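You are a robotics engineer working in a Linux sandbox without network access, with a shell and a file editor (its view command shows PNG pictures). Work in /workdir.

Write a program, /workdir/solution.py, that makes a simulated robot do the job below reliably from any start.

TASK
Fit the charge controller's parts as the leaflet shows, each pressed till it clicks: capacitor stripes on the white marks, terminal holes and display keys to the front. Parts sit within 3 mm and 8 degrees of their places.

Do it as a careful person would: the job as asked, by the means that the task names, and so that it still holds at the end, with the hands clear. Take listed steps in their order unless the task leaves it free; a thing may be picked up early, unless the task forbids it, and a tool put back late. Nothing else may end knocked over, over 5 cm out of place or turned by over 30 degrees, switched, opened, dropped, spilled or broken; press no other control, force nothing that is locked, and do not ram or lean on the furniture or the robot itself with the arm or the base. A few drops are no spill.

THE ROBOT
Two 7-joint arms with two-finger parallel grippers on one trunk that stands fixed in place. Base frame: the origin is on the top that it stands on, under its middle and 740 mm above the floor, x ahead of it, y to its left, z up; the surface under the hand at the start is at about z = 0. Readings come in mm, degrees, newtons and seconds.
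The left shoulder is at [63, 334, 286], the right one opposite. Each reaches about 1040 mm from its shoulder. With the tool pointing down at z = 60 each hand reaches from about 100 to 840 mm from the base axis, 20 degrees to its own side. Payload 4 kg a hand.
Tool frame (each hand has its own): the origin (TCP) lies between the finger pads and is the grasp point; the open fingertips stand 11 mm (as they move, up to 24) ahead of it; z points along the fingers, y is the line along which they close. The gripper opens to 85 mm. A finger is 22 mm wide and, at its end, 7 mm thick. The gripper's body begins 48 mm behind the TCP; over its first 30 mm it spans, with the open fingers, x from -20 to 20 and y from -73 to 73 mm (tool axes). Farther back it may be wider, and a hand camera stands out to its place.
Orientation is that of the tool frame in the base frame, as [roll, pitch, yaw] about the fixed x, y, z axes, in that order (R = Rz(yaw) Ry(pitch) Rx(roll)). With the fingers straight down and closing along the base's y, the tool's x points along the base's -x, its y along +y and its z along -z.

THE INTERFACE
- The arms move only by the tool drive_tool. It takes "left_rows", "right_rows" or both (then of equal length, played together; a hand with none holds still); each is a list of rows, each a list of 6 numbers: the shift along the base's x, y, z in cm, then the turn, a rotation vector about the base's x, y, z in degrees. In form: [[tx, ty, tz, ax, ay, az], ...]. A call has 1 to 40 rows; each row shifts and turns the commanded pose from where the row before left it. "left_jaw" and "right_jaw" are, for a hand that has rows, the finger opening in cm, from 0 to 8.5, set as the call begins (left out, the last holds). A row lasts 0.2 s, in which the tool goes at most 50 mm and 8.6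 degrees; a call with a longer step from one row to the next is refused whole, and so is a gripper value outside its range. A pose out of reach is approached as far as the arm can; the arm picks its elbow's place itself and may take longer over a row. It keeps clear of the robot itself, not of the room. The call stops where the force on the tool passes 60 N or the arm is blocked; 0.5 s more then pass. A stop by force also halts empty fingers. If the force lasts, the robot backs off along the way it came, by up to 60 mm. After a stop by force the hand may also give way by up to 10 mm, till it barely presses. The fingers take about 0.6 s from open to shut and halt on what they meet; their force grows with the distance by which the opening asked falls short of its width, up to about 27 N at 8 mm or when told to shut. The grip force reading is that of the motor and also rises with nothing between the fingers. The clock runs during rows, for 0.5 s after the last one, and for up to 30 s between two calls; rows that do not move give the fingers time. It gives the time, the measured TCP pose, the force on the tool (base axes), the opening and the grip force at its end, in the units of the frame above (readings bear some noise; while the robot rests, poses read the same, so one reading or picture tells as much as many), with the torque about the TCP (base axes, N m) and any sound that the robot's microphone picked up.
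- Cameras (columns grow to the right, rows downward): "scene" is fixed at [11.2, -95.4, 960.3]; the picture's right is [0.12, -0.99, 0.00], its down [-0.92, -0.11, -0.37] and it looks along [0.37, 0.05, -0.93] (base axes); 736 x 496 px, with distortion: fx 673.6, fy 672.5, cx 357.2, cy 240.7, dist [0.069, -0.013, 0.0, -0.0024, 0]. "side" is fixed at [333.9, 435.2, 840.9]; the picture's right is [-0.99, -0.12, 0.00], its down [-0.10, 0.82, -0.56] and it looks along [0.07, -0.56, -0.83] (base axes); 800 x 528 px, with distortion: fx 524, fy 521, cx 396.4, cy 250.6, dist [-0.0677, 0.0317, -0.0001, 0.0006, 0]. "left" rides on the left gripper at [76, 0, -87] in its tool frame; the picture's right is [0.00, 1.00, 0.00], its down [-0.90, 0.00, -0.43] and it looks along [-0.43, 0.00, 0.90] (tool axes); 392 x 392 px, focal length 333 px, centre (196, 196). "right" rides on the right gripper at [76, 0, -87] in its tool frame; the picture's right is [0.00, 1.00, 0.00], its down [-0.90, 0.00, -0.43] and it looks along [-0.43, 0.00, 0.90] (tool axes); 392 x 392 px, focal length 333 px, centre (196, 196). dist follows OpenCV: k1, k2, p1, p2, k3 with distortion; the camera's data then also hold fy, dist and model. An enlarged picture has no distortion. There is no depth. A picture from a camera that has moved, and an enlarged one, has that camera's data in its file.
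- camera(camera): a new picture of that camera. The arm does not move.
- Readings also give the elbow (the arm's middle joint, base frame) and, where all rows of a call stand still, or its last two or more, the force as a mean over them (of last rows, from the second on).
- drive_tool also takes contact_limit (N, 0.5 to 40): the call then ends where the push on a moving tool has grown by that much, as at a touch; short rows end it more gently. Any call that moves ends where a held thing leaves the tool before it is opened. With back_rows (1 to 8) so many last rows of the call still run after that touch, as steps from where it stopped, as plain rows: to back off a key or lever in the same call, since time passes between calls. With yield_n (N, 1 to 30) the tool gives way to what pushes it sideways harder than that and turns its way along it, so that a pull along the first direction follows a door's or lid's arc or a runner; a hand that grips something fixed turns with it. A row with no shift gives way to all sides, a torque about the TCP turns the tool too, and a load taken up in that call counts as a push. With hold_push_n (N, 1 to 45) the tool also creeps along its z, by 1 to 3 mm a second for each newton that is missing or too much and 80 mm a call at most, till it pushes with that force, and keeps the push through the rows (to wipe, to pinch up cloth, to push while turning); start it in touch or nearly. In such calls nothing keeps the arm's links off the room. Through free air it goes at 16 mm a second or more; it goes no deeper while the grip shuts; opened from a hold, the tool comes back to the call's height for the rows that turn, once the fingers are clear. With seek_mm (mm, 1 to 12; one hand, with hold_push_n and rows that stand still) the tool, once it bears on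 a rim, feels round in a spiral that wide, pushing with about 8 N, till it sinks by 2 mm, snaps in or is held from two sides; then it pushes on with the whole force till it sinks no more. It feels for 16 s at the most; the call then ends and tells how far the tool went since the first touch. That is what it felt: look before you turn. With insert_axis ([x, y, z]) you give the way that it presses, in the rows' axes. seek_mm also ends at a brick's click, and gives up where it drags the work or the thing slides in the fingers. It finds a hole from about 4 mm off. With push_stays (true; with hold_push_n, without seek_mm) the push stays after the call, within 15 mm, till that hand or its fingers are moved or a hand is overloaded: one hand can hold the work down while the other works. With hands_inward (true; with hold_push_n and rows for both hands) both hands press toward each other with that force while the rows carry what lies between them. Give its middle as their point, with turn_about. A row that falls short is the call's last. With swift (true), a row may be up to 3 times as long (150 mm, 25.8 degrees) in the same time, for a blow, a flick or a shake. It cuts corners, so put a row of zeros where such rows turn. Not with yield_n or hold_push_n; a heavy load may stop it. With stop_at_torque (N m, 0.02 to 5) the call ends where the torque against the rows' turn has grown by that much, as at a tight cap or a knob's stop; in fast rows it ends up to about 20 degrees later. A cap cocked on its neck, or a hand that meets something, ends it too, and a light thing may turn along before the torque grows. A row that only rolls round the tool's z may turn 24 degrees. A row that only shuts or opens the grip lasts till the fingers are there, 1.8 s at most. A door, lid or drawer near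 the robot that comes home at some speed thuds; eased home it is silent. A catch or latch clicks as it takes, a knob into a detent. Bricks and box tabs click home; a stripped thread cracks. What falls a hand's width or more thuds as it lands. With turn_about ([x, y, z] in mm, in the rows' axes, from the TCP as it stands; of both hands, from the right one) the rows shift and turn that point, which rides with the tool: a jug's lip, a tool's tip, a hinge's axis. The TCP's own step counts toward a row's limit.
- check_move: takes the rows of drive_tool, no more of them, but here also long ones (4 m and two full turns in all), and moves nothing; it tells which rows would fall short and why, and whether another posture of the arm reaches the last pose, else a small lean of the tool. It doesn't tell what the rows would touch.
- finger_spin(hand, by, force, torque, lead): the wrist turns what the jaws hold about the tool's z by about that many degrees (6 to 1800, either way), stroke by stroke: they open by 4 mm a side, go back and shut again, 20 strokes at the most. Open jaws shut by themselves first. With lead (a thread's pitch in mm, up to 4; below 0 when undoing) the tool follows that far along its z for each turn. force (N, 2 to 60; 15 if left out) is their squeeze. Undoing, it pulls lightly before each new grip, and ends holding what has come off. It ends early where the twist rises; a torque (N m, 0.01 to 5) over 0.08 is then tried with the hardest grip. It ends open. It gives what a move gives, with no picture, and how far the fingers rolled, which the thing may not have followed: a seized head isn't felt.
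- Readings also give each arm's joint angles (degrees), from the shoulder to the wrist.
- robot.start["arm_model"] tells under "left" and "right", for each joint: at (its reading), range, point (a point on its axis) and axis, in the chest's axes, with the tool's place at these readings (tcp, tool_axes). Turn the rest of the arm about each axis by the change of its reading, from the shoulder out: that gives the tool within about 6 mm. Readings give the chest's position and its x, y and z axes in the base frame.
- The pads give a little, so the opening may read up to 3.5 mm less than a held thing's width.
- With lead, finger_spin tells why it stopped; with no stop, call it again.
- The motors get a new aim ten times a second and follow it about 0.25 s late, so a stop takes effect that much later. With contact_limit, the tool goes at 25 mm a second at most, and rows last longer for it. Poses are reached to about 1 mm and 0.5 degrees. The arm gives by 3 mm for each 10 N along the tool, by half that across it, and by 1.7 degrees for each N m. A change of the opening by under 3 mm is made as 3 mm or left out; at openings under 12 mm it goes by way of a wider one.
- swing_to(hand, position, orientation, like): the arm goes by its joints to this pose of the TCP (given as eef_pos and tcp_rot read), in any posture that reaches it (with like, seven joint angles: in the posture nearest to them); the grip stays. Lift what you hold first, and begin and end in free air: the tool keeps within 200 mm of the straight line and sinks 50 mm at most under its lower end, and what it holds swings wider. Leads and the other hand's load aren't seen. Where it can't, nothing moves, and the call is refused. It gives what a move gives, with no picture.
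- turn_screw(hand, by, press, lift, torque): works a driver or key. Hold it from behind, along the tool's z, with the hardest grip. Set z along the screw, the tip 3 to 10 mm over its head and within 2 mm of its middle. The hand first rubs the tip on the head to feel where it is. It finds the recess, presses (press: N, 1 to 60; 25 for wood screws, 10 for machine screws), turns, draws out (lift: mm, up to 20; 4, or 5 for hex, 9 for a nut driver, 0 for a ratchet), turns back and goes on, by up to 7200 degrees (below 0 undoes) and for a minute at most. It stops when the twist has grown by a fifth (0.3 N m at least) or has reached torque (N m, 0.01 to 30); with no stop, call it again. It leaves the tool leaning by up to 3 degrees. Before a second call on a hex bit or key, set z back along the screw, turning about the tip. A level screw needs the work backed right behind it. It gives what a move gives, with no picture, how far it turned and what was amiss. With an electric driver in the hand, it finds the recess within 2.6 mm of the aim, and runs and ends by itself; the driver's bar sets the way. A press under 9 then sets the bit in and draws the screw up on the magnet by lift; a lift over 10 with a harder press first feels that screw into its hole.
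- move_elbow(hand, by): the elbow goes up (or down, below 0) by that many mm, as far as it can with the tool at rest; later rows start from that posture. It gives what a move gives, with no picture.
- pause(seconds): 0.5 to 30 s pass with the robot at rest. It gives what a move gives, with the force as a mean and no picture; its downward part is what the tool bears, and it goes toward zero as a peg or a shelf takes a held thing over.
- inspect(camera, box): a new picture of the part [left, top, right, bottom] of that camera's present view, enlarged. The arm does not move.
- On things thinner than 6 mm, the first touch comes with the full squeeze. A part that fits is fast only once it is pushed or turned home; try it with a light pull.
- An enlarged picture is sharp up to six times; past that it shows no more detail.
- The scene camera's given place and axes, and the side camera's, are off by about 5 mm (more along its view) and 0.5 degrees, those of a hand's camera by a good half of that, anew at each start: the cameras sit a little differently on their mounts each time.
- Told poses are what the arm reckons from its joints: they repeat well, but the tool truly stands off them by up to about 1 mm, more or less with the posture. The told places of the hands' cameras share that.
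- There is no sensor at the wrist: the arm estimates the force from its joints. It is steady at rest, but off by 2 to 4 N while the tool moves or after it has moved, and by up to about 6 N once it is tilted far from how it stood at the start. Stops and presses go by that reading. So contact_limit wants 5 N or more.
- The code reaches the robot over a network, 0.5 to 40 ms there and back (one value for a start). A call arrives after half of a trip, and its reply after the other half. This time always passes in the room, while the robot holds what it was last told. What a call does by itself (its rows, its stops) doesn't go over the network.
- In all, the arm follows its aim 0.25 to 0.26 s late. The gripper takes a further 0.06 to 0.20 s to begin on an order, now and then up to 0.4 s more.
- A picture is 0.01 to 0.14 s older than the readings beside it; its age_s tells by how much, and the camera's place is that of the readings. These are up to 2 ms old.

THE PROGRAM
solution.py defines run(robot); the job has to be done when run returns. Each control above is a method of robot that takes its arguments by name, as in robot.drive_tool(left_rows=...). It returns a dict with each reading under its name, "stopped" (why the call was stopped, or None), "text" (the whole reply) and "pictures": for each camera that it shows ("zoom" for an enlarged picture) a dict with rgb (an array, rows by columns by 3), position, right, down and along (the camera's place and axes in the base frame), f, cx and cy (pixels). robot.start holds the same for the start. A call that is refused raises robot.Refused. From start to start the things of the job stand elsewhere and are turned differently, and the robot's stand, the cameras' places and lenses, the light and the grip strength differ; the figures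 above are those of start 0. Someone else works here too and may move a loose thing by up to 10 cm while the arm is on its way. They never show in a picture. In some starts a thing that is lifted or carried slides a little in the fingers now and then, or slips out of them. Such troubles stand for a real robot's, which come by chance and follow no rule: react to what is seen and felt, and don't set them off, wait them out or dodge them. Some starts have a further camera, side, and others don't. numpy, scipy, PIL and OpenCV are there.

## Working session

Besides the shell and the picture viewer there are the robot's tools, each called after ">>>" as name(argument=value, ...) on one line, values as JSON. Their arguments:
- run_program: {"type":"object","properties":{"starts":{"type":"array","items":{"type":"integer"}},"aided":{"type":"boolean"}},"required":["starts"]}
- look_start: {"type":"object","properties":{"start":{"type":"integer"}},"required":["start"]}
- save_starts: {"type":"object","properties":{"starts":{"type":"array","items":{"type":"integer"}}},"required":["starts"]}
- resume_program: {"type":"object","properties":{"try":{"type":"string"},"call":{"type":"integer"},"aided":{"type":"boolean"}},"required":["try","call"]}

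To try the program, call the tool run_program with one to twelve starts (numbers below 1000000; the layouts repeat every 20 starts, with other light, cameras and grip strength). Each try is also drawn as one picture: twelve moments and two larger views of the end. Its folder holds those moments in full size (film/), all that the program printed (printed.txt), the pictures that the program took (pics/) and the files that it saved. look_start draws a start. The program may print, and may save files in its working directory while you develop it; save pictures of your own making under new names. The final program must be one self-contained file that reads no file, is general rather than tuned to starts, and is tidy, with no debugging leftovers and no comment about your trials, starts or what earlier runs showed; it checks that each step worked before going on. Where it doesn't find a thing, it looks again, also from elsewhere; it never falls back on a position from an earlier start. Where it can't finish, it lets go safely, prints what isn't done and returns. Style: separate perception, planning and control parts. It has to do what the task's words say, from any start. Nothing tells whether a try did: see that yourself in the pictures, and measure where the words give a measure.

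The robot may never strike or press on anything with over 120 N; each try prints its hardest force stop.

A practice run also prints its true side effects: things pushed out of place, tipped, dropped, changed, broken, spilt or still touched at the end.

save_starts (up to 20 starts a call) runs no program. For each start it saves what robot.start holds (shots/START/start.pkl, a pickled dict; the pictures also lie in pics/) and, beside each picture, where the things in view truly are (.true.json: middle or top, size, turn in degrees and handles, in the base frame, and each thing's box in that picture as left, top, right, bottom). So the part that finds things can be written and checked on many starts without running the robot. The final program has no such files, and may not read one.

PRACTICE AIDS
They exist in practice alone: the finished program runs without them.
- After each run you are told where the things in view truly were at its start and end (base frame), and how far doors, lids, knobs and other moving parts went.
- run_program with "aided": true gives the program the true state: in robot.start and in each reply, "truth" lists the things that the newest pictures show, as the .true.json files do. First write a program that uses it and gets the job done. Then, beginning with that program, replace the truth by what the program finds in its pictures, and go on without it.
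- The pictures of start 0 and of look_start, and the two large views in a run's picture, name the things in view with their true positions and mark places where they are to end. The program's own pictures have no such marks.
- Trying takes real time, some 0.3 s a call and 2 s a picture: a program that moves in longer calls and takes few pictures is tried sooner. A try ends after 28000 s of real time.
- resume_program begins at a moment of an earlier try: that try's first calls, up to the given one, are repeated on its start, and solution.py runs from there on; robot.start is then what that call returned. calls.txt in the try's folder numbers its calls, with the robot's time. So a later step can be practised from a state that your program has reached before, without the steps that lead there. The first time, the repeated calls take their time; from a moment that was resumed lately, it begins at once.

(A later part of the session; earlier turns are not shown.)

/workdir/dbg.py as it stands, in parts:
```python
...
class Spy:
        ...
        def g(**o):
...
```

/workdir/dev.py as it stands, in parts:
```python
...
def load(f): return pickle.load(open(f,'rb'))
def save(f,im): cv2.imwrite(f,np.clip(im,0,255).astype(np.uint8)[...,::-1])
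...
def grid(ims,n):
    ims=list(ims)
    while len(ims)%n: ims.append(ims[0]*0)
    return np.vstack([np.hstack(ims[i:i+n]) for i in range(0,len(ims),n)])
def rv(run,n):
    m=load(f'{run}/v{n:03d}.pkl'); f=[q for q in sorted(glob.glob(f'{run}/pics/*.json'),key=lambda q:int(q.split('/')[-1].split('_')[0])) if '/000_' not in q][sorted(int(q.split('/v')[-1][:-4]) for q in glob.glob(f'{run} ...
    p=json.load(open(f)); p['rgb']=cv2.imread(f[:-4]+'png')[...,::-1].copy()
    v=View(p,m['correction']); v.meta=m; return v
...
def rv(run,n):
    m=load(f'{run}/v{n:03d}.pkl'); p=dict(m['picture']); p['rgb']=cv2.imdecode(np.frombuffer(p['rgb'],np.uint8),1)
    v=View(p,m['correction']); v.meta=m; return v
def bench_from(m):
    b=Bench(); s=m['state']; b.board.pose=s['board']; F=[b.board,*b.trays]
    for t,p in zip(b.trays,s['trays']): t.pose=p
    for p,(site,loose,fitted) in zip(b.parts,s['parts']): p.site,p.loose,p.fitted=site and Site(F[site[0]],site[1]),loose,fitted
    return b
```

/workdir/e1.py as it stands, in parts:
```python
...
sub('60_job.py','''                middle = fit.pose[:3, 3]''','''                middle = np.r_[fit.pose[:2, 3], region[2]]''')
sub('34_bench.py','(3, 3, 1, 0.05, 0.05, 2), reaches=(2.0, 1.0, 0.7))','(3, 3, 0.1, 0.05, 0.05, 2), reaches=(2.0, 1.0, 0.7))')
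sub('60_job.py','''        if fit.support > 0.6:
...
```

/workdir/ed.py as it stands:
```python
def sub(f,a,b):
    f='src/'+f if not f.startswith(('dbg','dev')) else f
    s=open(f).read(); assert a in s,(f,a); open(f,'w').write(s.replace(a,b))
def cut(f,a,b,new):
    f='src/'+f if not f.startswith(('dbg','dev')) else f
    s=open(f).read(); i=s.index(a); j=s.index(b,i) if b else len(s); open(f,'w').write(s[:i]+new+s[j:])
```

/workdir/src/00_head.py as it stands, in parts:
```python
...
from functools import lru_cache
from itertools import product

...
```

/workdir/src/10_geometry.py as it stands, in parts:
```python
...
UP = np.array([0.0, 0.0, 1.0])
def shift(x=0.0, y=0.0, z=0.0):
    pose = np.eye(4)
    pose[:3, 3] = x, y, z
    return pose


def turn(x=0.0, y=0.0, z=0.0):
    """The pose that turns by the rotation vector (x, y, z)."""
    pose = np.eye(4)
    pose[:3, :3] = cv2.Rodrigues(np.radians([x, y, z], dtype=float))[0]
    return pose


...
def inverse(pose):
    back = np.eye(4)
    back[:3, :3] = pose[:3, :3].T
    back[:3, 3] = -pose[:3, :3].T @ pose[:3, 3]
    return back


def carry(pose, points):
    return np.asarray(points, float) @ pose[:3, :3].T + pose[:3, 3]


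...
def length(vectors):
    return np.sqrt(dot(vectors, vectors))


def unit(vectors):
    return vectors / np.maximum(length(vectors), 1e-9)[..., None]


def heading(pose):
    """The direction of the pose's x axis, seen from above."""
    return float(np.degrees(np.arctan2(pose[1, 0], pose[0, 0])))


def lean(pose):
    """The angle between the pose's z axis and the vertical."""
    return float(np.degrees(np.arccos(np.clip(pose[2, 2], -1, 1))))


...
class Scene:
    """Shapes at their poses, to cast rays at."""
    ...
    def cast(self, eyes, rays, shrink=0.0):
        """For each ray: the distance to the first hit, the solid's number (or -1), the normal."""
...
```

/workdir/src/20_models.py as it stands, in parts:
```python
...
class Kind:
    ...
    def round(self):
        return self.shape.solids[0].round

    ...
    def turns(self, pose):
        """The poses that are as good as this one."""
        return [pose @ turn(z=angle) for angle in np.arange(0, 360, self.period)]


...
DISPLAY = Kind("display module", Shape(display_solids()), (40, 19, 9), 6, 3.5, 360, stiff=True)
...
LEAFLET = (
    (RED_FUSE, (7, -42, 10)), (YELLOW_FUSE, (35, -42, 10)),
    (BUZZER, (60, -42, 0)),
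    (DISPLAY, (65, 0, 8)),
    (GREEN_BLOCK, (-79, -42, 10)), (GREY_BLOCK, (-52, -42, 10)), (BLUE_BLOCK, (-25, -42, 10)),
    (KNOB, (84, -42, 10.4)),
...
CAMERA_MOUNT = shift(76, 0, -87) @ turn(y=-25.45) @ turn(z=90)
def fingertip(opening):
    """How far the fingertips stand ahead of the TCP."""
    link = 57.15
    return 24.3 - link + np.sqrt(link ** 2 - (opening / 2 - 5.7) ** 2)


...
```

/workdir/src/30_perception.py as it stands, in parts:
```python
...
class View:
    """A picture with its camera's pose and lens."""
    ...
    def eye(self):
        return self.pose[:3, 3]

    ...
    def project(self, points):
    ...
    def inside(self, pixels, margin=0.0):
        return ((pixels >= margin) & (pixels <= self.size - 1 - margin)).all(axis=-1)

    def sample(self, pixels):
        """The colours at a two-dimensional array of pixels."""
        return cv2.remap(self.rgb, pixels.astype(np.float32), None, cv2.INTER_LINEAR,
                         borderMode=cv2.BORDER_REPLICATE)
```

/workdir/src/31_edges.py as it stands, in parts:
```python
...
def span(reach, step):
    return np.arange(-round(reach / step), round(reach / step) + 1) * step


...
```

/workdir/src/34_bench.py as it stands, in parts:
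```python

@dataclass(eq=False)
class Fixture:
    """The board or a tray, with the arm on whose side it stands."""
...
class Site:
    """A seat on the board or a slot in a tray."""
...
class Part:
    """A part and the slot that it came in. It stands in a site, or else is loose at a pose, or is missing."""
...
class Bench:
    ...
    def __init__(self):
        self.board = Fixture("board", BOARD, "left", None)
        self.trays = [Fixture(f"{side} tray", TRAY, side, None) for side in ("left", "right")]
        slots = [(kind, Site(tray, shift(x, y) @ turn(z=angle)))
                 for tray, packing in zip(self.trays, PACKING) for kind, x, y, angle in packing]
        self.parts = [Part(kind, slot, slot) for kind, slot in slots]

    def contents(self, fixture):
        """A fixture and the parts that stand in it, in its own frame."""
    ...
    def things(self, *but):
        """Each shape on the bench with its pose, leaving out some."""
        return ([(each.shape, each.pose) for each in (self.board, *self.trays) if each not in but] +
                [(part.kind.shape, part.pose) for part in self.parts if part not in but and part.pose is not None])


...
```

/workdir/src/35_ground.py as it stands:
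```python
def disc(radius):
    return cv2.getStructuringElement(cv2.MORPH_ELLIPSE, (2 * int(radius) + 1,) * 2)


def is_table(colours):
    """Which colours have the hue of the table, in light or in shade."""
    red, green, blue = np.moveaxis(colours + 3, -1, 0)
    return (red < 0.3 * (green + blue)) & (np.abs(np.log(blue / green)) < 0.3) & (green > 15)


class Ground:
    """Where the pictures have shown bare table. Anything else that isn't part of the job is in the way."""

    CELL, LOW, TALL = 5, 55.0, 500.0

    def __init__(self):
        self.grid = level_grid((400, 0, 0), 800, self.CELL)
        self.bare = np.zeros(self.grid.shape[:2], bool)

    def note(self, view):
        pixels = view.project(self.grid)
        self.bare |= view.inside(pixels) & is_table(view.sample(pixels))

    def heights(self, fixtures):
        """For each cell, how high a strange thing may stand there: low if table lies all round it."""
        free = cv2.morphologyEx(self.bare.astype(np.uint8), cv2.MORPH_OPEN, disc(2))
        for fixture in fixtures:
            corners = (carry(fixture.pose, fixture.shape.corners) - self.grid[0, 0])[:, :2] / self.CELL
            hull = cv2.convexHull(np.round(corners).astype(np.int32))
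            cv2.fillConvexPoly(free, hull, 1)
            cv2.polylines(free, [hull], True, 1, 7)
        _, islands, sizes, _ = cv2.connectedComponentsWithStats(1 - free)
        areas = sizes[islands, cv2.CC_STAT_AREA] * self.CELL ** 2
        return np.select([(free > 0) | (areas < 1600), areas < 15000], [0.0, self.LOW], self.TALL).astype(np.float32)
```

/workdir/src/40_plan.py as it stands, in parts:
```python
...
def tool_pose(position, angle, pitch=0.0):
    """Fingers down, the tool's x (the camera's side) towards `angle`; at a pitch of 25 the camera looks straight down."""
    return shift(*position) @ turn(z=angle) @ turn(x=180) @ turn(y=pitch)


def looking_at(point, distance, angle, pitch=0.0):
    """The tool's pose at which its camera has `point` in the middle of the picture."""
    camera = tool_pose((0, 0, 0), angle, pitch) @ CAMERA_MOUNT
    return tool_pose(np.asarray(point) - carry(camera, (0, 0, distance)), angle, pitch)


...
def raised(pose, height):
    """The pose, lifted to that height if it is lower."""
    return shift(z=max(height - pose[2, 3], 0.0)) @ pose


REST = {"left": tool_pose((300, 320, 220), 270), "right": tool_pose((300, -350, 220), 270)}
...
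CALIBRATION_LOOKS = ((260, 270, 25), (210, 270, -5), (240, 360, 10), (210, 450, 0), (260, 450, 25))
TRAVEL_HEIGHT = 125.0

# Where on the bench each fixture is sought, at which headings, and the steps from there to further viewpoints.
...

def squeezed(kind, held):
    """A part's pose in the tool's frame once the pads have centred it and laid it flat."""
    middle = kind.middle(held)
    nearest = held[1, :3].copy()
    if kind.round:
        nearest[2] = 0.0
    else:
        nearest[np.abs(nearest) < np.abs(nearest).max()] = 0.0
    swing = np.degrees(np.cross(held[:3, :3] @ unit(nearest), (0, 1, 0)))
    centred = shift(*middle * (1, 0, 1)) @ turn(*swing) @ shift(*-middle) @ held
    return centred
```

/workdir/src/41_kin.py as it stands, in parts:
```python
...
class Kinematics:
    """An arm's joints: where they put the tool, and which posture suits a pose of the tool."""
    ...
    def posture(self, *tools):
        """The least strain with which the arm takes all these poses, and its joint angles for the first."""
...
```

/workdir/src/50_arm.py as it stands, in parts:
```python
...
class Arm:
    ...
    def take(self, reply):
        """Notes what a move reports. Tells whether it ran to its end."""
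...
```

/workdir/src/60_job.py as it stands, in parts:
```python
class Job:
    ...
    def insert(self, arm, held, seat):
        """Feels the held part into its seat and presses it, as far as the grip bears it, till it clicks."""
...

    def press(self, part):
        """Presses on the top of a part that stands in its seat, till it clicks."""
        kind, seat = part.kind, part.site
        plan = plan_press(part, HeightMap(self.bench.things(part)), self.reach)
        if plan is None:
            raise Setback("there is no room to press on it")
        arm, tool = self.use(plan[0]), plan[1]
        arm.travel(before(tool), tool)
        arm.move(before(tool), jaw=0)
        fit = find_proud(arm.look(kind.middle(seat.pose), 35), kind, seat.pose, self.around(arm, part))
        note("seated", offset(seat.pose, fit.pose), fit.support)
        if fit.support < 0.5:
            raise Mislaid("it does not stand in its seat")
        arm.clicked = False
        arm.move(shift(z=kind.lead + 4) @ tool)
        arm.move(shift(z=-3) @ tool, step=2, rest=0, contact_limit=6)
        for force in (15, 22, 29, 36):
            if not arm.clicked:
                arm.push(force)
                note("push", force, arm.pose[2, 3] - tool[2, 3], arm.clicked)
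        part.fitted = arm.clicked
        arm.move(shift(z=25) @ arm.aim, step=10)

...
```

View /workdir/pics/a.png

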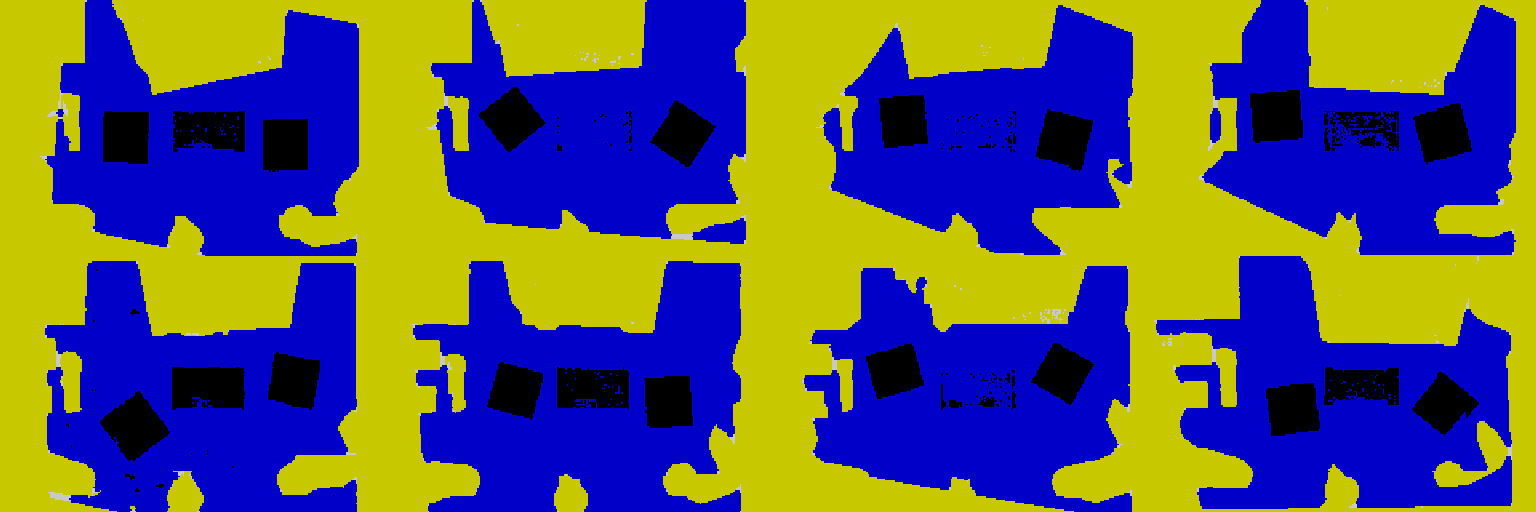

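```bash
cd /workdir && cat > e2.py <<'E'
from ed import *
cut('35_ground.py','class Ground','', '''MAP_CORNER, MAP_SIZE = np.array([-100, -800]), np.array([1000, 1600])


class Ground:
    """Where the pictures have shown bare table. Anything else that isn't part of the job is in the way."""

    CELL, LOW, TALL = 5, 55.0, 500.0

    def __init__(self):
        x, y = np.meshgrid(*(np.arange(0, size, self.CELL) + self.CELL / 2 for size in MAP_SIZE))
        self.grid = np.stack([x + MAP_CORNER[0], y + MAP_CORNER[1], np.zeros_like(x)], axis=-1)
        self.bare = np.zeros(x.shape, bool)

    def note(self, view):
        pixels = view.project(self.grid)
        self.bare |= view.inside(pixels) & is_table(view.sample(pixels))

    def heights(self, known):
        """For each cell, how high a strange thing may stand there: narrow ones are taken as low."""
        free = cv2.morphologyEx(self.bare.astype(np.uint8), cv2.MORPH_OPEN, disc(1))
        for shape, pose in known:
            corners = (carry(pose, shape.corners) - self.grid[0, 0])[:, :2] / self.CELL
            hull = cv2.convexHull(np.round(corners).astype(np.int32))
            cv2.fillConvexPoly(free, hull, 1)
            cv2.polylines(free, [hull], True, 1, 5)
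        low, tall = (cv2.morphologyEx(1 - free, cv2.MORPH_OPEN, disc(radius)) for radius in (2, 8))
        return np.maximum(low * self.LOW, tall * self.TALL).astype(np.float32)
''')
open('src/42_grasp.py','w').write('''

class Relief:
    """How high the things on the bench stand, with a margin round each. One part may be left out."""

    def __init__(self, bench, but=None):
        cells = np.zeros(MAP_SIZE[::-1], np.float32)
        hulls = [carry(pose, hull) for shape, pose in bench.things(but) for hull in shape.hulls]
        for hull in sorted(hulls, key=lambda points: points[:, 2].max()):
            outline = cv2.convexHull(np.round((hull[:, :2] - MAP_CORNER) * 16).astype(np.int32))
            cv2.fillConvexPoly(cells, outline, max(float(hull[:, 2].max()), 0.0), shift=4)
        strange = cv2.resize(bench.ground.heights(bench.things()), tuple(MAP_SIZE), interpolation=cv2.INTER_NEAREST)
        self.cells = np.maximum(cv2.dilate(cells, disc(1)), strange)

    def heights(self, points):
        x, y = np.clip(np.round(points[..., :2] - MAP_CORNER).astype(int), 0, MAP_SIZE - 1).T
        return self.cells[y, x].T

    def clearance(self, points):
        return float((points[:, 2] - self.heights(points)).min())

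    def admits(self, tool, width, opening):
        """Whether the hand touches nothing at that pose, while its fingers go between these two openings."""
        return self.clearance(carry(tool, hand_points(round(width), round(opening)))) > 0.3

    def clearings(self, middle, count=5):
        """Places on the table, round a point, with the most room about them."""
        room = cv2.distanceTransform((self.cells <= 0).astype(np.uint8), cv2.DIST_L2, 5)
        places = lattice((-200, 100), (-300, 300), (0, 0), 20)[::2] + middle * (1, 1, 0)
        x, y = np.clip(np.round(places[:, :2] - MAP_CORNER).astype(int), 0, MAP_SIZE - 1).T
        chosen = []
        for index in np.argsort(0.05 * length(places - middle) - np.minimum(room[y, x], 75)):
            if room[y[index], x[index]] > 35 and all(length(places[index] - other) > 95 for other in chosen):
                chosen.append(places[index])
        return chosen[:count]


def lattice(xs, ys, zs, spacing):
    axes = [np.linspace(low, high, int((high - low) / spacing) + 2) for low, high in (xs, ys, zs)]
    return np.array(np.meshgrid(*axes)).reshape(3, -1).T


@lru_cache(maxsize=None)
def hand_points(width, opening):
    """Points that fill the hand, in the tool's frame, while its fingers go between these two openings."""
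    tip, inner, outer = fingertip(width), width / 2, opening / 2
    finger = np.concatenate([lattice((-11, 11), (inner, outer + 7), (tip - 37, tip), 3),
                             lattice((-8, 8), (outer + 7, outer + 14), (tip - 37, tip - 9), 4),
                             lattice((-20, 20), (inner, outer + 36), (-60, tip - 40), 8)])
    return np.concatenate([finger, finger * (1, -1, 1), lattice((-40, 40), (-48, 48), (-140, -78), 16),
                           lattice((-20, 20), (-48, 48), (-78, -48), 12), lattice((40, 105), (-24, 24), (-125, -75), 10),
                           lattice((-46, 46), (-46, 46), (-350, -140), 23)])


def viewpoints(point, relief, arm, count):
    """Poses from which an arm's camera sees a point: from above first, then aslant from different sides."""
    options = []
    for angle, pitch in product(range(0, 360, 45), (25, 10, -10, 55)):
        tool = looking_at(point, 180, angle, pitch)
        sight = (tool @ CAMERA_MOUNT)[:3, 2]
        tool = shift(*sight * min((TRAVEL_HEIGHT - tool[2, 3]) / sight[2], 0.0)) @ tool
        strain, angles = arm.posture(tool)
        if strain < 30 and relief.admits(tool, 85, 85):
            options.append((tool, sight, strain, angles))
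    chosen = []

    def merit(option):
        _, sight, strain, angles = option
        if not chosen:
            return -2 * length(sight + UP) - 0.03 * strain
        apart = min(length(sight - other[1]) for other in chosen)
        return apart - 0.01 * strain - 0.0005 * np.abs(angles - chosen[-1][3]).max()

    while options and len(chosen) < count:
        chosen.append(options.pop(int(np.argmax([merit(option) for option in options]))))
    return [option[0] for option in chosen]


@dataclass
class Grasp:
    """A way to hold a part.

    tool: its pose in the part's frame as the fingers close. held: the part's
    pose in the tool's frame once they have. width: of the part between the
    pads. extent: of all of it along that line. firm: it bears a press.
    """
    tool: np.ndarray
    held: np.ndarray
    width: float
    extent: float
    firm: bool
    cost: float


def closing_lines(kind, pose):
    """The directions in a part's frame, level enough as it lies, along which fingers can grip it; with their costs."""
    if not kind.round:
        lines = [(np.eye(3)[0], 0.0)] if kind is DISPLAY else [(np.eye(3)[0], 6.0), (np.eye(3)[1], 0.0)]
    elif abs(pose[2, 2]) > 0.98:
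        lines = [(turn(z=angle)[:3, 1], abs(angle) / 45) for angle in range(-75, 91, 15)]
    else:
        lines = [(unit(np.cross(pose[2, :3], UP)), 0.0)]
    return [(line, cost) for line, cost in lines + [(UP, 30.0)] if abs(pose[2, :3] @ line) < 0.72]


def flanks(kind, held):
    """What the pads meet of a part at that pose in the tool's frame.

    Gives the places (x, z) on a 1 mm grid, and for each pad how far the part
    stands out there and whether it is flat to the pad.
    """
    corners = carry(held, kind.shape.corners)
    x, z = np.meshgrid(*(np.arange(corners[:, axis].min() + 0.4, corners[:, axis].max(), 1.0) for axis in (0, 2)))
    places, scene, sides = np.c_[x.ravel(), z.ravel()], Scene([(kind.shape, held)]), []
    for side in (1, -1):
        eyes = np.insert(places, 1, 100 * side, axis=1)
        distance, _, normals = scene.cast(eyes, np.tile((0.0, -side, 0.0), (len(eyes), 1)))
        sides.append((100 - distance, normals[:, 1] * side > 0.96))
    hit = np.isfinite(sides[0][0])
    return places[hit], np.array([out[hit] for out, _ in sides]), np.array([flat[hit] for _, flat in sides])


def grasps(kind, pose):
    """The ways to take a part as it lies, the best first. What stands round it is not considered."""
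    middle, upright = kind.middle(pose), lean(pose) < 4
    lowest = pose[2, 3] + kind.tips if upright else carry(pose, kind.shape.corners)[:, 2].min() + 1.2
    alongs, heights = np.reshape(np.meshgrid(span(18, 1.5), lowest - middle[2] + np.array([0, 2, 4, 7, 10, 14])), (2, -1))
    found = []
    for (line, price), sense in product(closing_lines(kind, pose), (1, -1)):
        way = pose[:3, :3] @ line * sense
        frame = tool_pose(middle, np.degrees(np.arctan2(way[0], -way[1])))
        lying = inverse(frame) @ pose
        level = squeezed(kind, lying)
        places, outs, flats = flanks(kind, level)
        extent = 2 * np.abs(carry(lying, kind.shape.corners)[:, 1]).max()
        for pitch in PITCHES:
            axes = turn(y=pitch)[:3, :3][::2, ::2]
            ends = np.c_[alongs, -heights - 11 * abs(axes[0, 1])]
            across, ahead = np.moveaxis((places - ends[:, None]) @ axes, -1, 0)
            under = (np.abs(across) < 11.5) & (ahead < 0.5)
            outermost = np.where(under[:, None], outs, -np.inf).max(axis=2)
            touch = flats & (outs > outermost[..., None] - 0.6) & ((np.abs(across) < 10.5) & (ahead < -0.5))[:, None]
            areas = touch.sum(axis=2)
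            for index in np.flatnonzero((areas.min(axis=1) >= 8) & (np.abs(np.diff(outermost)[:, 0]) < 1.5)):
                area, width = areas[index].min(), outermost[index].sum()
                centres = touch[index] @ places / areas[index, :, None]
                if length(centres[0] - centres[1]) < 3:
                    tool = shift(ends[index, 0], 0, ends[index, 1]) @ turn(y=pitch) @ shift(z=-fingertip(width))
                    margin = np.abs(across[index] @ touch[index, 0] / areas[index, 0])
                    cost = (price + (pitch / 12) ** 2 + 150 / area + heights[index] - heights[0] +
                            (centres[0, 0] / 2) ** 2 + (margin / 4) ** 2 + (alongs[index] / 10) ** 2 + (way[2] * 10) ** 2)
                    found.append(Grasp(inverse(lying) @ tool, inverse(tool) @ level, width, extent,
                                       area >= 20 and abs(way[2]) < 0.15, cost))
    return sorted(found, key=lambda grasp: grasp.cost)


@dataclass
class Plan:
    """An arm, its grasp, how far it opens for it, and the pose to which it brings the part."""
    side: str
    grasp: Grasp
    opening: float
    goal: np.ndarray
    cost: float


def is_foreign(arm, place):
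    """Whether a place lies well on the other arm's side."""
    return (place[1] + 60) * np.sign(arm.shoulder[1]) < -110


def before(tool):
    """The pose from which the hand looks at what it is going to take."""
    return raised(tool @ shift(z=-75), TRAVEL_HEIGHT)


def is_steep(tool):
    """Whether the fingers point down enough, and close nearly level, for work on the bench."""
    pitch = np.degrees(np.arctan2(tool[2, 0], -tool[2, 2]))
    return abs(tool[2, 1]) < 0.2 and PITCHES[0] - 3 < pitch < PITCHES[-1] + 3


class Planner:
    """Finds the moves for one part, among the other things as they stand."""

    def __init__(self, bench, part, arms):
        self.bench, self.part, self.kind, self.arms = bench, part, part.kind, arms
        self.relief, self.strains = Relief(bench, part), {}

    def strain(self, side, tool):
        """How hard it is for an arm to come to that pose from above; remembered for poses that are alike."""
        key = side, *np.round(tool[:3, :3], 1).flat, *np.round(tool[:3, 3] / 25)
        if key not in self.strains:
            arm = self.arms[side]
            strain = arm.posture(before(tool), raised(tool, TRAVEL_HEIGHT), tool)[0]
            self.strains[key] = strain + 25 * is_foreign(arm, tool[:3, 3]) if strain < 60 else np.inf
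        return self.strains[key]

    def deliveries(self, grasp, goals):
        """The arms and goals to which a grasp can bring the part, with their costs."""
        for goal in goals:
            tool = goal @ inverse(grasp.held)
            if is_steep(tool) and self.relief.admits(tool, grasp.width, grasp.width + 5):
                for side in self.arms:
                    yield side, goal, self.strain(side, tool) + ((180 - lean(tool)) / 20) ** 2

    def move(self, pose, ways, goals):
        """The easiest plan that takes the part at a pose in one of these ways to one of the goals, or None."""
        best = None
        for grasp in ways:
            if best and grasp.cost > best.cost - 2:
                break
            tool = pose @ grasp.tool
            gap = next((gap for gap in (12, 5) if self.relief.admits(tool, grasp.width, grasp.extent + gap)), None)
            for side, goal, cost in self.deliveries(grasp, goals if gap else ()):
                cost += grasp.cost + 12 / gap + self.strain(side, tool)
                if cost < (best.cost if best else np.inf):
                    best = Plan(side, grasp, grasp.extent + gap, goal, cost)
        return best

    def stops(self, attitude):
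        """Poses in which the part can be laid down on open table, turned about the vertical from that one."""
        level = shift(*-self.kind.middle(attitude)) @ attitude
        level = shift(z=-carry(level, self.kind.shape.corners)[:, 2].min()) @ level
        return [shift(*place) @ turn(z=angle) @ level
                for place in self.relief.clearings(self.bench.board.pose[:3, 3]) for angle in range(0, 360, 30)]

    def carry_to(self, seat):
        """The next move on the part's way to its seat: a plan, and the fixture in which it ends, if any.

        A part that lies badly goes by way of its slot, or is first laid down elsewhere.
        """
        pose, slot = self.part.pose, self.part.slot
        ways = grasps(self.kind, pose)
        slots = [slot.pose, slot.pose @ turn(z=180)]
        plan = self.move(pose, [way for way in ways if way.firm], self.kind.turns(seat.pose))
        if plan or self.part.site:
            return plan, seat.fixture
        plan = self.move(pose, [way for way in ways if abs((pose @ inverse(way.held @ inverse(way.held) @ inverse(way.tool)))[2, 1]) < 9], slots)
        return plan, slot.fixture

    def press(self):
        """The side and the tool's pose for pressing on the part's top with shut fingers, or None."""
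        top = carry(self.part.pose, (0, 0, self.kind.size[2] + fingertip(0)))
        tools = [tool_pose(top, heading(self.part.pose) + angle) for angle in range(0, 360, 45)]
        options = [(side, tool) for side in self.arms for tool in tools
                   if self.relief.admits(shift(z=-2) @ tool, 0, 0) and self.strain(side, tool) < np.inf]
        return min(options, key=lambda option: self.strain(*option), default=None)
''')
cut('42_grasp.py','    def carry_to','    def press','''    def lay_aside(self, ways, homes):
        """A plan that lays the part on open table, if possible so that the next move can take it to one of `homes`."""
        pose = self.part.pose
        flat, *tipped = attitudes(self.kind, pose)
        for attitude in (flat, *tipped):
            stops = self.stops(attitude)
            onward = (way for way in grasps(self.kind, stops[0] if stops else attitude)
                      if any(cost < np.inf for _, _, cost in self.deliveries(way, homes)))
            onward = list(islice(onward, 40))[::4]
            plan = self.move(pose, ways, [stop for stop in stops if self.move(stop, onward, homes)])
            if plan:
                return plan
        return self.move(pose, ways, [stop for stop in self.stops(flat) if length(stop[:3, 3] - pose[:3, 3]) > 50])

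    def next_move(self, seat):
        """The next move on the part's way to its seat, or None; and the fixture in which it ends, or None.

        A part that lies badly goes by way of its slot, or is first laid down elsewhere.
        """
        pose, slot = self.part.pose, self.part.slot
        seats, slots = self.kind.turns(seat.pose), [slot.pose, slot.pose @ turn(z=180)]
        ways = grasps(self.kind, pose)
        plan = self.move(pose, [way for way in ways if way.firm], seats)
        if plan or self.part.site:
            return plan, seat.fixture
        plan = self.move(pose, [way for way in ways if way.true], slots)
        return (plan, slot.fixture) if plan else (self.lay_aside(ways, seats + slots), None)

''')
sub('42_grasp.py','''    pads. extent: of all of it along that line. firm: it bears a press.
''','''    pads. extent: of all of it along that line. true: the squeeze hardly turns
    it. firm: it also bears a press.
''')
sub('42_grasp.py','''    firm: bool
''','''    true: bool
    firm: bool
''')
sub('42_grasp.py','''                    found.append(Grasp(inverse(lying) @ tool, inverse(tool) @ level, width, extent,
                                       area >= 20 and abs(way[2]) < 0.15, cost))''','''                    true = abs(way[2]) < 0.15
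                    found.append(Grasp(inverse(lying) @ tool, inverse(tool) @ level, width, extent,
                                       true, true and area >= 20, cost))''')
sub('42_grasp.py','''@dataclass
class Plan:''','''def attitudes(kind, pose):
    """How a part can lie on the table: squarely as it lies now, then tipped onto a side, the steadiest first."""
    axis = np.abs(pose[2, :3]).argmax()
    down = unit(pose[2, :3] * (1, 1, 0)) if kind.round and axis < 2 else np.eye(3)[axis] * np.sign(pose[2, axis])
    swing = np.cross(pose[:3, :3] @ down, UP)
    flat = turn(*unit(swing) * np.degrees(np.arcsin(length(swing)))) @ pose
    lines = [line for line, _ in closing_lines(kind, flat)][::3 if kind.round else 1] if axis == 2 else []

    def wobble(attitude):
        corners, middle = carry(attitude, kind.shape.corners), carry(attitude, kind.shape.corners.mean(axis=0))
        feet = corners[corners[:, 2] < corners[:, 2].min() + 1.5]
        return length((feet.mean(axis=0) - middle)[:2]) + (middle[2] - feet[:, 2].min()) / 2

    return [flat, *sorted((flat @ turn(*line * angle) for line in lines for angle in (90, -90)), key=wobble)]


@dataclass
class Plan:''')
sub('00_head.py','from itertools import product','from itertools import islice, product')
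sub('40_plan.py','TRAVEL_HEIGHT = 125.0','TRAVEL_HEIGHT = 125.0\nPITCHES = range(-30, 71, 5)')
cut('40_plan.py','def squeezed','','''def squeezed(kind, held):
    """A part's pose in the tool's frame once the pads have centred it and laid it flat."""
    middle, line = kind.middle(held), held[1, :3]
    if kind.round and abs(line[2]) < 0.72:
        face = unit(line * (1, 1, 0))
    else:
        face = np.sign(line) * (np.abs(line) == np.abs(line).max())
    swing = np.cross(held[:3, :3] @ unit(face), (0, 1, 0))
    return shift(*middle * (1, 0, 1)) @ turn(*unit(swing) * np.degrees(np.arcsin(length(swing)))) @ shift(*-middle) @ held
''')
sub('34_bench.py','''        self.parts = [Part(kind, slot, slot) for kind, slot in slots]
''','''        self.parts = [Part(kind, slot, slot) for kind, slot in slots]
        self.ground = Ground()
''')
E
python3 e2.py; git status 2>/dev/null | head -1; mv src/35_ground.py src/33_ground.py; cat > t21.py <<'E'
from dev import *
import time
def setup(s):
    run=f'runs/015_start{s}'; g=Ground()
    p=json.load(open(run+'/pics/000_scene.json')); p['rgb']=cv2.imread(run+'/pics/000_scene.png')[...,::-1].copy(); g.note(View(p))
    for f in sorted(glob.glob(run+'/v*.pkl')):
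        n=int(f[-7:-4])
        v=rv(run,n)
        if n>28: break
        g.note(v)
    b=bench_from(v.meta); b.ground=g
    st=load(f'shots/{s%20}/start.pkl')
    return b,{side:Kinematics(st['arm_model'][side],np.array(st['chest position'])) for side in REST}
def tell(p,pose):
    if p is None: return 'NONE'
    t=pose@p.grasp.tool; u=p.goal@inverse(p.grasp.held); pit=lambda t:np.degrees(np.arctan2(t[2,0],-t[2,2]))
    return f'{p.side[0]} h{heading(t):.0f} p{pit(t):.0f} -> h{heading(u):.0f} p{pit(u):.0f} w{p.grasp.width:.1f}/{p.opening:.0f} tip{carry(inverse(p.grasp.held),(0,0,fingertip(p.grasp.width)))} c{p.cost:.0f}'
if __name__=='__main__':
  for s in map(int,sys.argv[1:]):
    b,K=setup(s); waiting=list(b.parts)
    for kind,place in LEAFLET:
        part=next(p for p in waiting if p.kind is kind); waiting.remove(part); t=time.time()
        seat=Site(b.board,shift(*place)); plan,fx=Planner(b,part,K).next_move(seat)
        print(s,f'{kind.name[:12]:12}',tell(plan,part.pose),f'{time.time()-t:.1f}s'); part.site=seat
E
python3 t21.py 5 30
```

```text
5 red fuse     r h91 p-30 -> h90 p-30 w5.0/17 tip[6. 0. 8.] c13 1.1s
5 yellow fuse  l h-91 p-5 -> h-90 p-5 w5.0/17 tip[ 0.   -0.    3.46] c2 0.3s
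5 buzzer       r h76 p-15 -> h75 p-15 w14.0/26 tip[ 2.9  -0.78  4.85] c11 1.5s
5 display modu r h1 p-5 -> h0 p-5 w40.0/56 tip[-0.   -1.5   4.46] c5 0.1s
5 green termin l h89 p-0 -> h-90 p0 w13.0/25 tip[-0.  0.  3.] c3 0.3s
5 grey termina l h-91 p0 -> h-90 p0 w13.0/25 tip[ 0. -0.  3.] c2 0.3s
5 blue termina l h-91 p-15 -> h-90 p-15 w13.0/25 tip[-1.5  -0.    5.85] c5 0.4s
5 menu knob    r h-44 p-15 -> h-45 p-15 w16.6/29 tip[-1.06 -1.06  5.85] c8 3.5s
5 relay        l h-91 p0 -> h-90 p0 w12.7/25 tip[ 0. -0.  5.] c2 0.5s
5 relay        l h89 p-0 -> h-90 p0 w12.7/25 tip[-0.  0.  5.] c3 0.5s
5 ring choke   r h-89 p-0 -> h90 p-0 w8.8/26 tip[0. 0. 6.] c3 0.4s
5 heat sink    r h91 p0 -> h90 p-0 w18.0/30 tip[ 1.5  0.  11. ] c3 0.5s
5 heat sink    r h-89 p-0 -> h90 p-0 w18.0/30 tip[-1.5  0.  11. ] c4 0.5s
5 capacitor    l h-91 p0 -> h-90 p0 w18.0/30 tip[ 0. -0. 10.] c3 2.8s
5 capacitor    l h89 p-0 -> h-90 p0 w18.0/30 tip[-0.  0. 10.] c4 2.6s
5 capacitor    r h91 p0 -> h90 p-0 w18.0/30 tip[ 0. -0. 10.] c3 2.5s
30 red fuse     r h79 p-5 -> h90 p-5 w5.0/17 tip[-0.    0.    3.46] c2 0.3s
30 yellow fuse  l h-53 p-5 -> h-90 p-5 w5.0/17 tip[-0.    0.    3.46] c2 0.3s
30 buzzer       r h79 p-0 -> h90 p0 w14.0/26 tip[-0. -0.  2.] c6 0.8s
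30 display modu r h-11 p0 -> h0 p-0 w40.0/56 tip[ 0.  -1.5  3.5] c4 0.1s
30 green termin l h-53 p-0 -> h90 p0 w13.0/25 tip[ 0. -0.  3.] c3 0.4s
30 grey termina l h-53 p-5 -> h-90 p-5 w13.0/25 tip[-0.    0.    3.96] c2 0.4s
30 blue termina l h-53 p-15 -> h-90 p-15 w13.0/25 tip[-1.5   0.    5.85] c5 0.5s
30 menu knob    r h64 p-5 -> h75 p-5 w16.6/28 tip[-0.    0.    3.96] c5 1.6s
30 relay        l h-53 p-15 -> h-90 p-15 w12.7/25 tip[-3.    0.    7.85] c4 0.7s
30 relay        l h-53 p-0 -> h90 p0 w12.7/25 tip[ 0. -0.  5.] c3 0.6s
30 ring choke   r h79 p-0 -> h90 p0 w8.8/26 tip[-0.  0.  6.] c3 0.4s
30 heat sink    r h79 p-0 -> h90 p0 w18.0/30 tip[ 1.5  0.  11. ] c3 0.5s
30 heat sink    r h-101 p0 -> h90 p0 w18.0/30 tip[-1.5  0.  11. ] c4 0.5s
30 capacitor    l h-53 p-10 -> h-90 p-10 w18.0/30 tip[-1.5   0.   11.91] c4 3.0s
30 capacitor    l h-53 p-0 -> h90 p0 w18.0/30 tip[ 0. -0. 10.] c4 3.0s
30 capacitor    r h79 p-0 -> h90 p0 w18.0/30 tip[-0. -0. 10.] c3 2.9s
numpy/lib/_function_base_impl.py:1518: RuntimeWarning: invalid value encountered in subtract
  a = op(a[slice1], a[slice2])
```

```bash
cd /workdir && cat > t22.py <<'E'
from t21 import *
ims=[]
for s in (5,27,29,30,33,34):
    b,K=setup(s); r=Relief(b); im=cv2.applyColorMap(np.clip(r.cells*3,0,255).astype(np.uint8),cv2.COLORMAP_VIRIDIS)[...,::-1].copy()
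    for p in r.clearings(b.board.pose[:3,3]): cv2.circle(im,tuple((p[:2]-MAP_CORNER).astype(int)),12,(255,0,0),-1)
    im=im[200:1400,50:750].transpose(1,0,2)[::-1,::-1]; ims.append(cv2.resize(im,None,fx=.42,fy=.42,interpolation=3))
save('pics/a.png',grid(ims,3))
E
python3 t22.py
```

```text
(no output)
```

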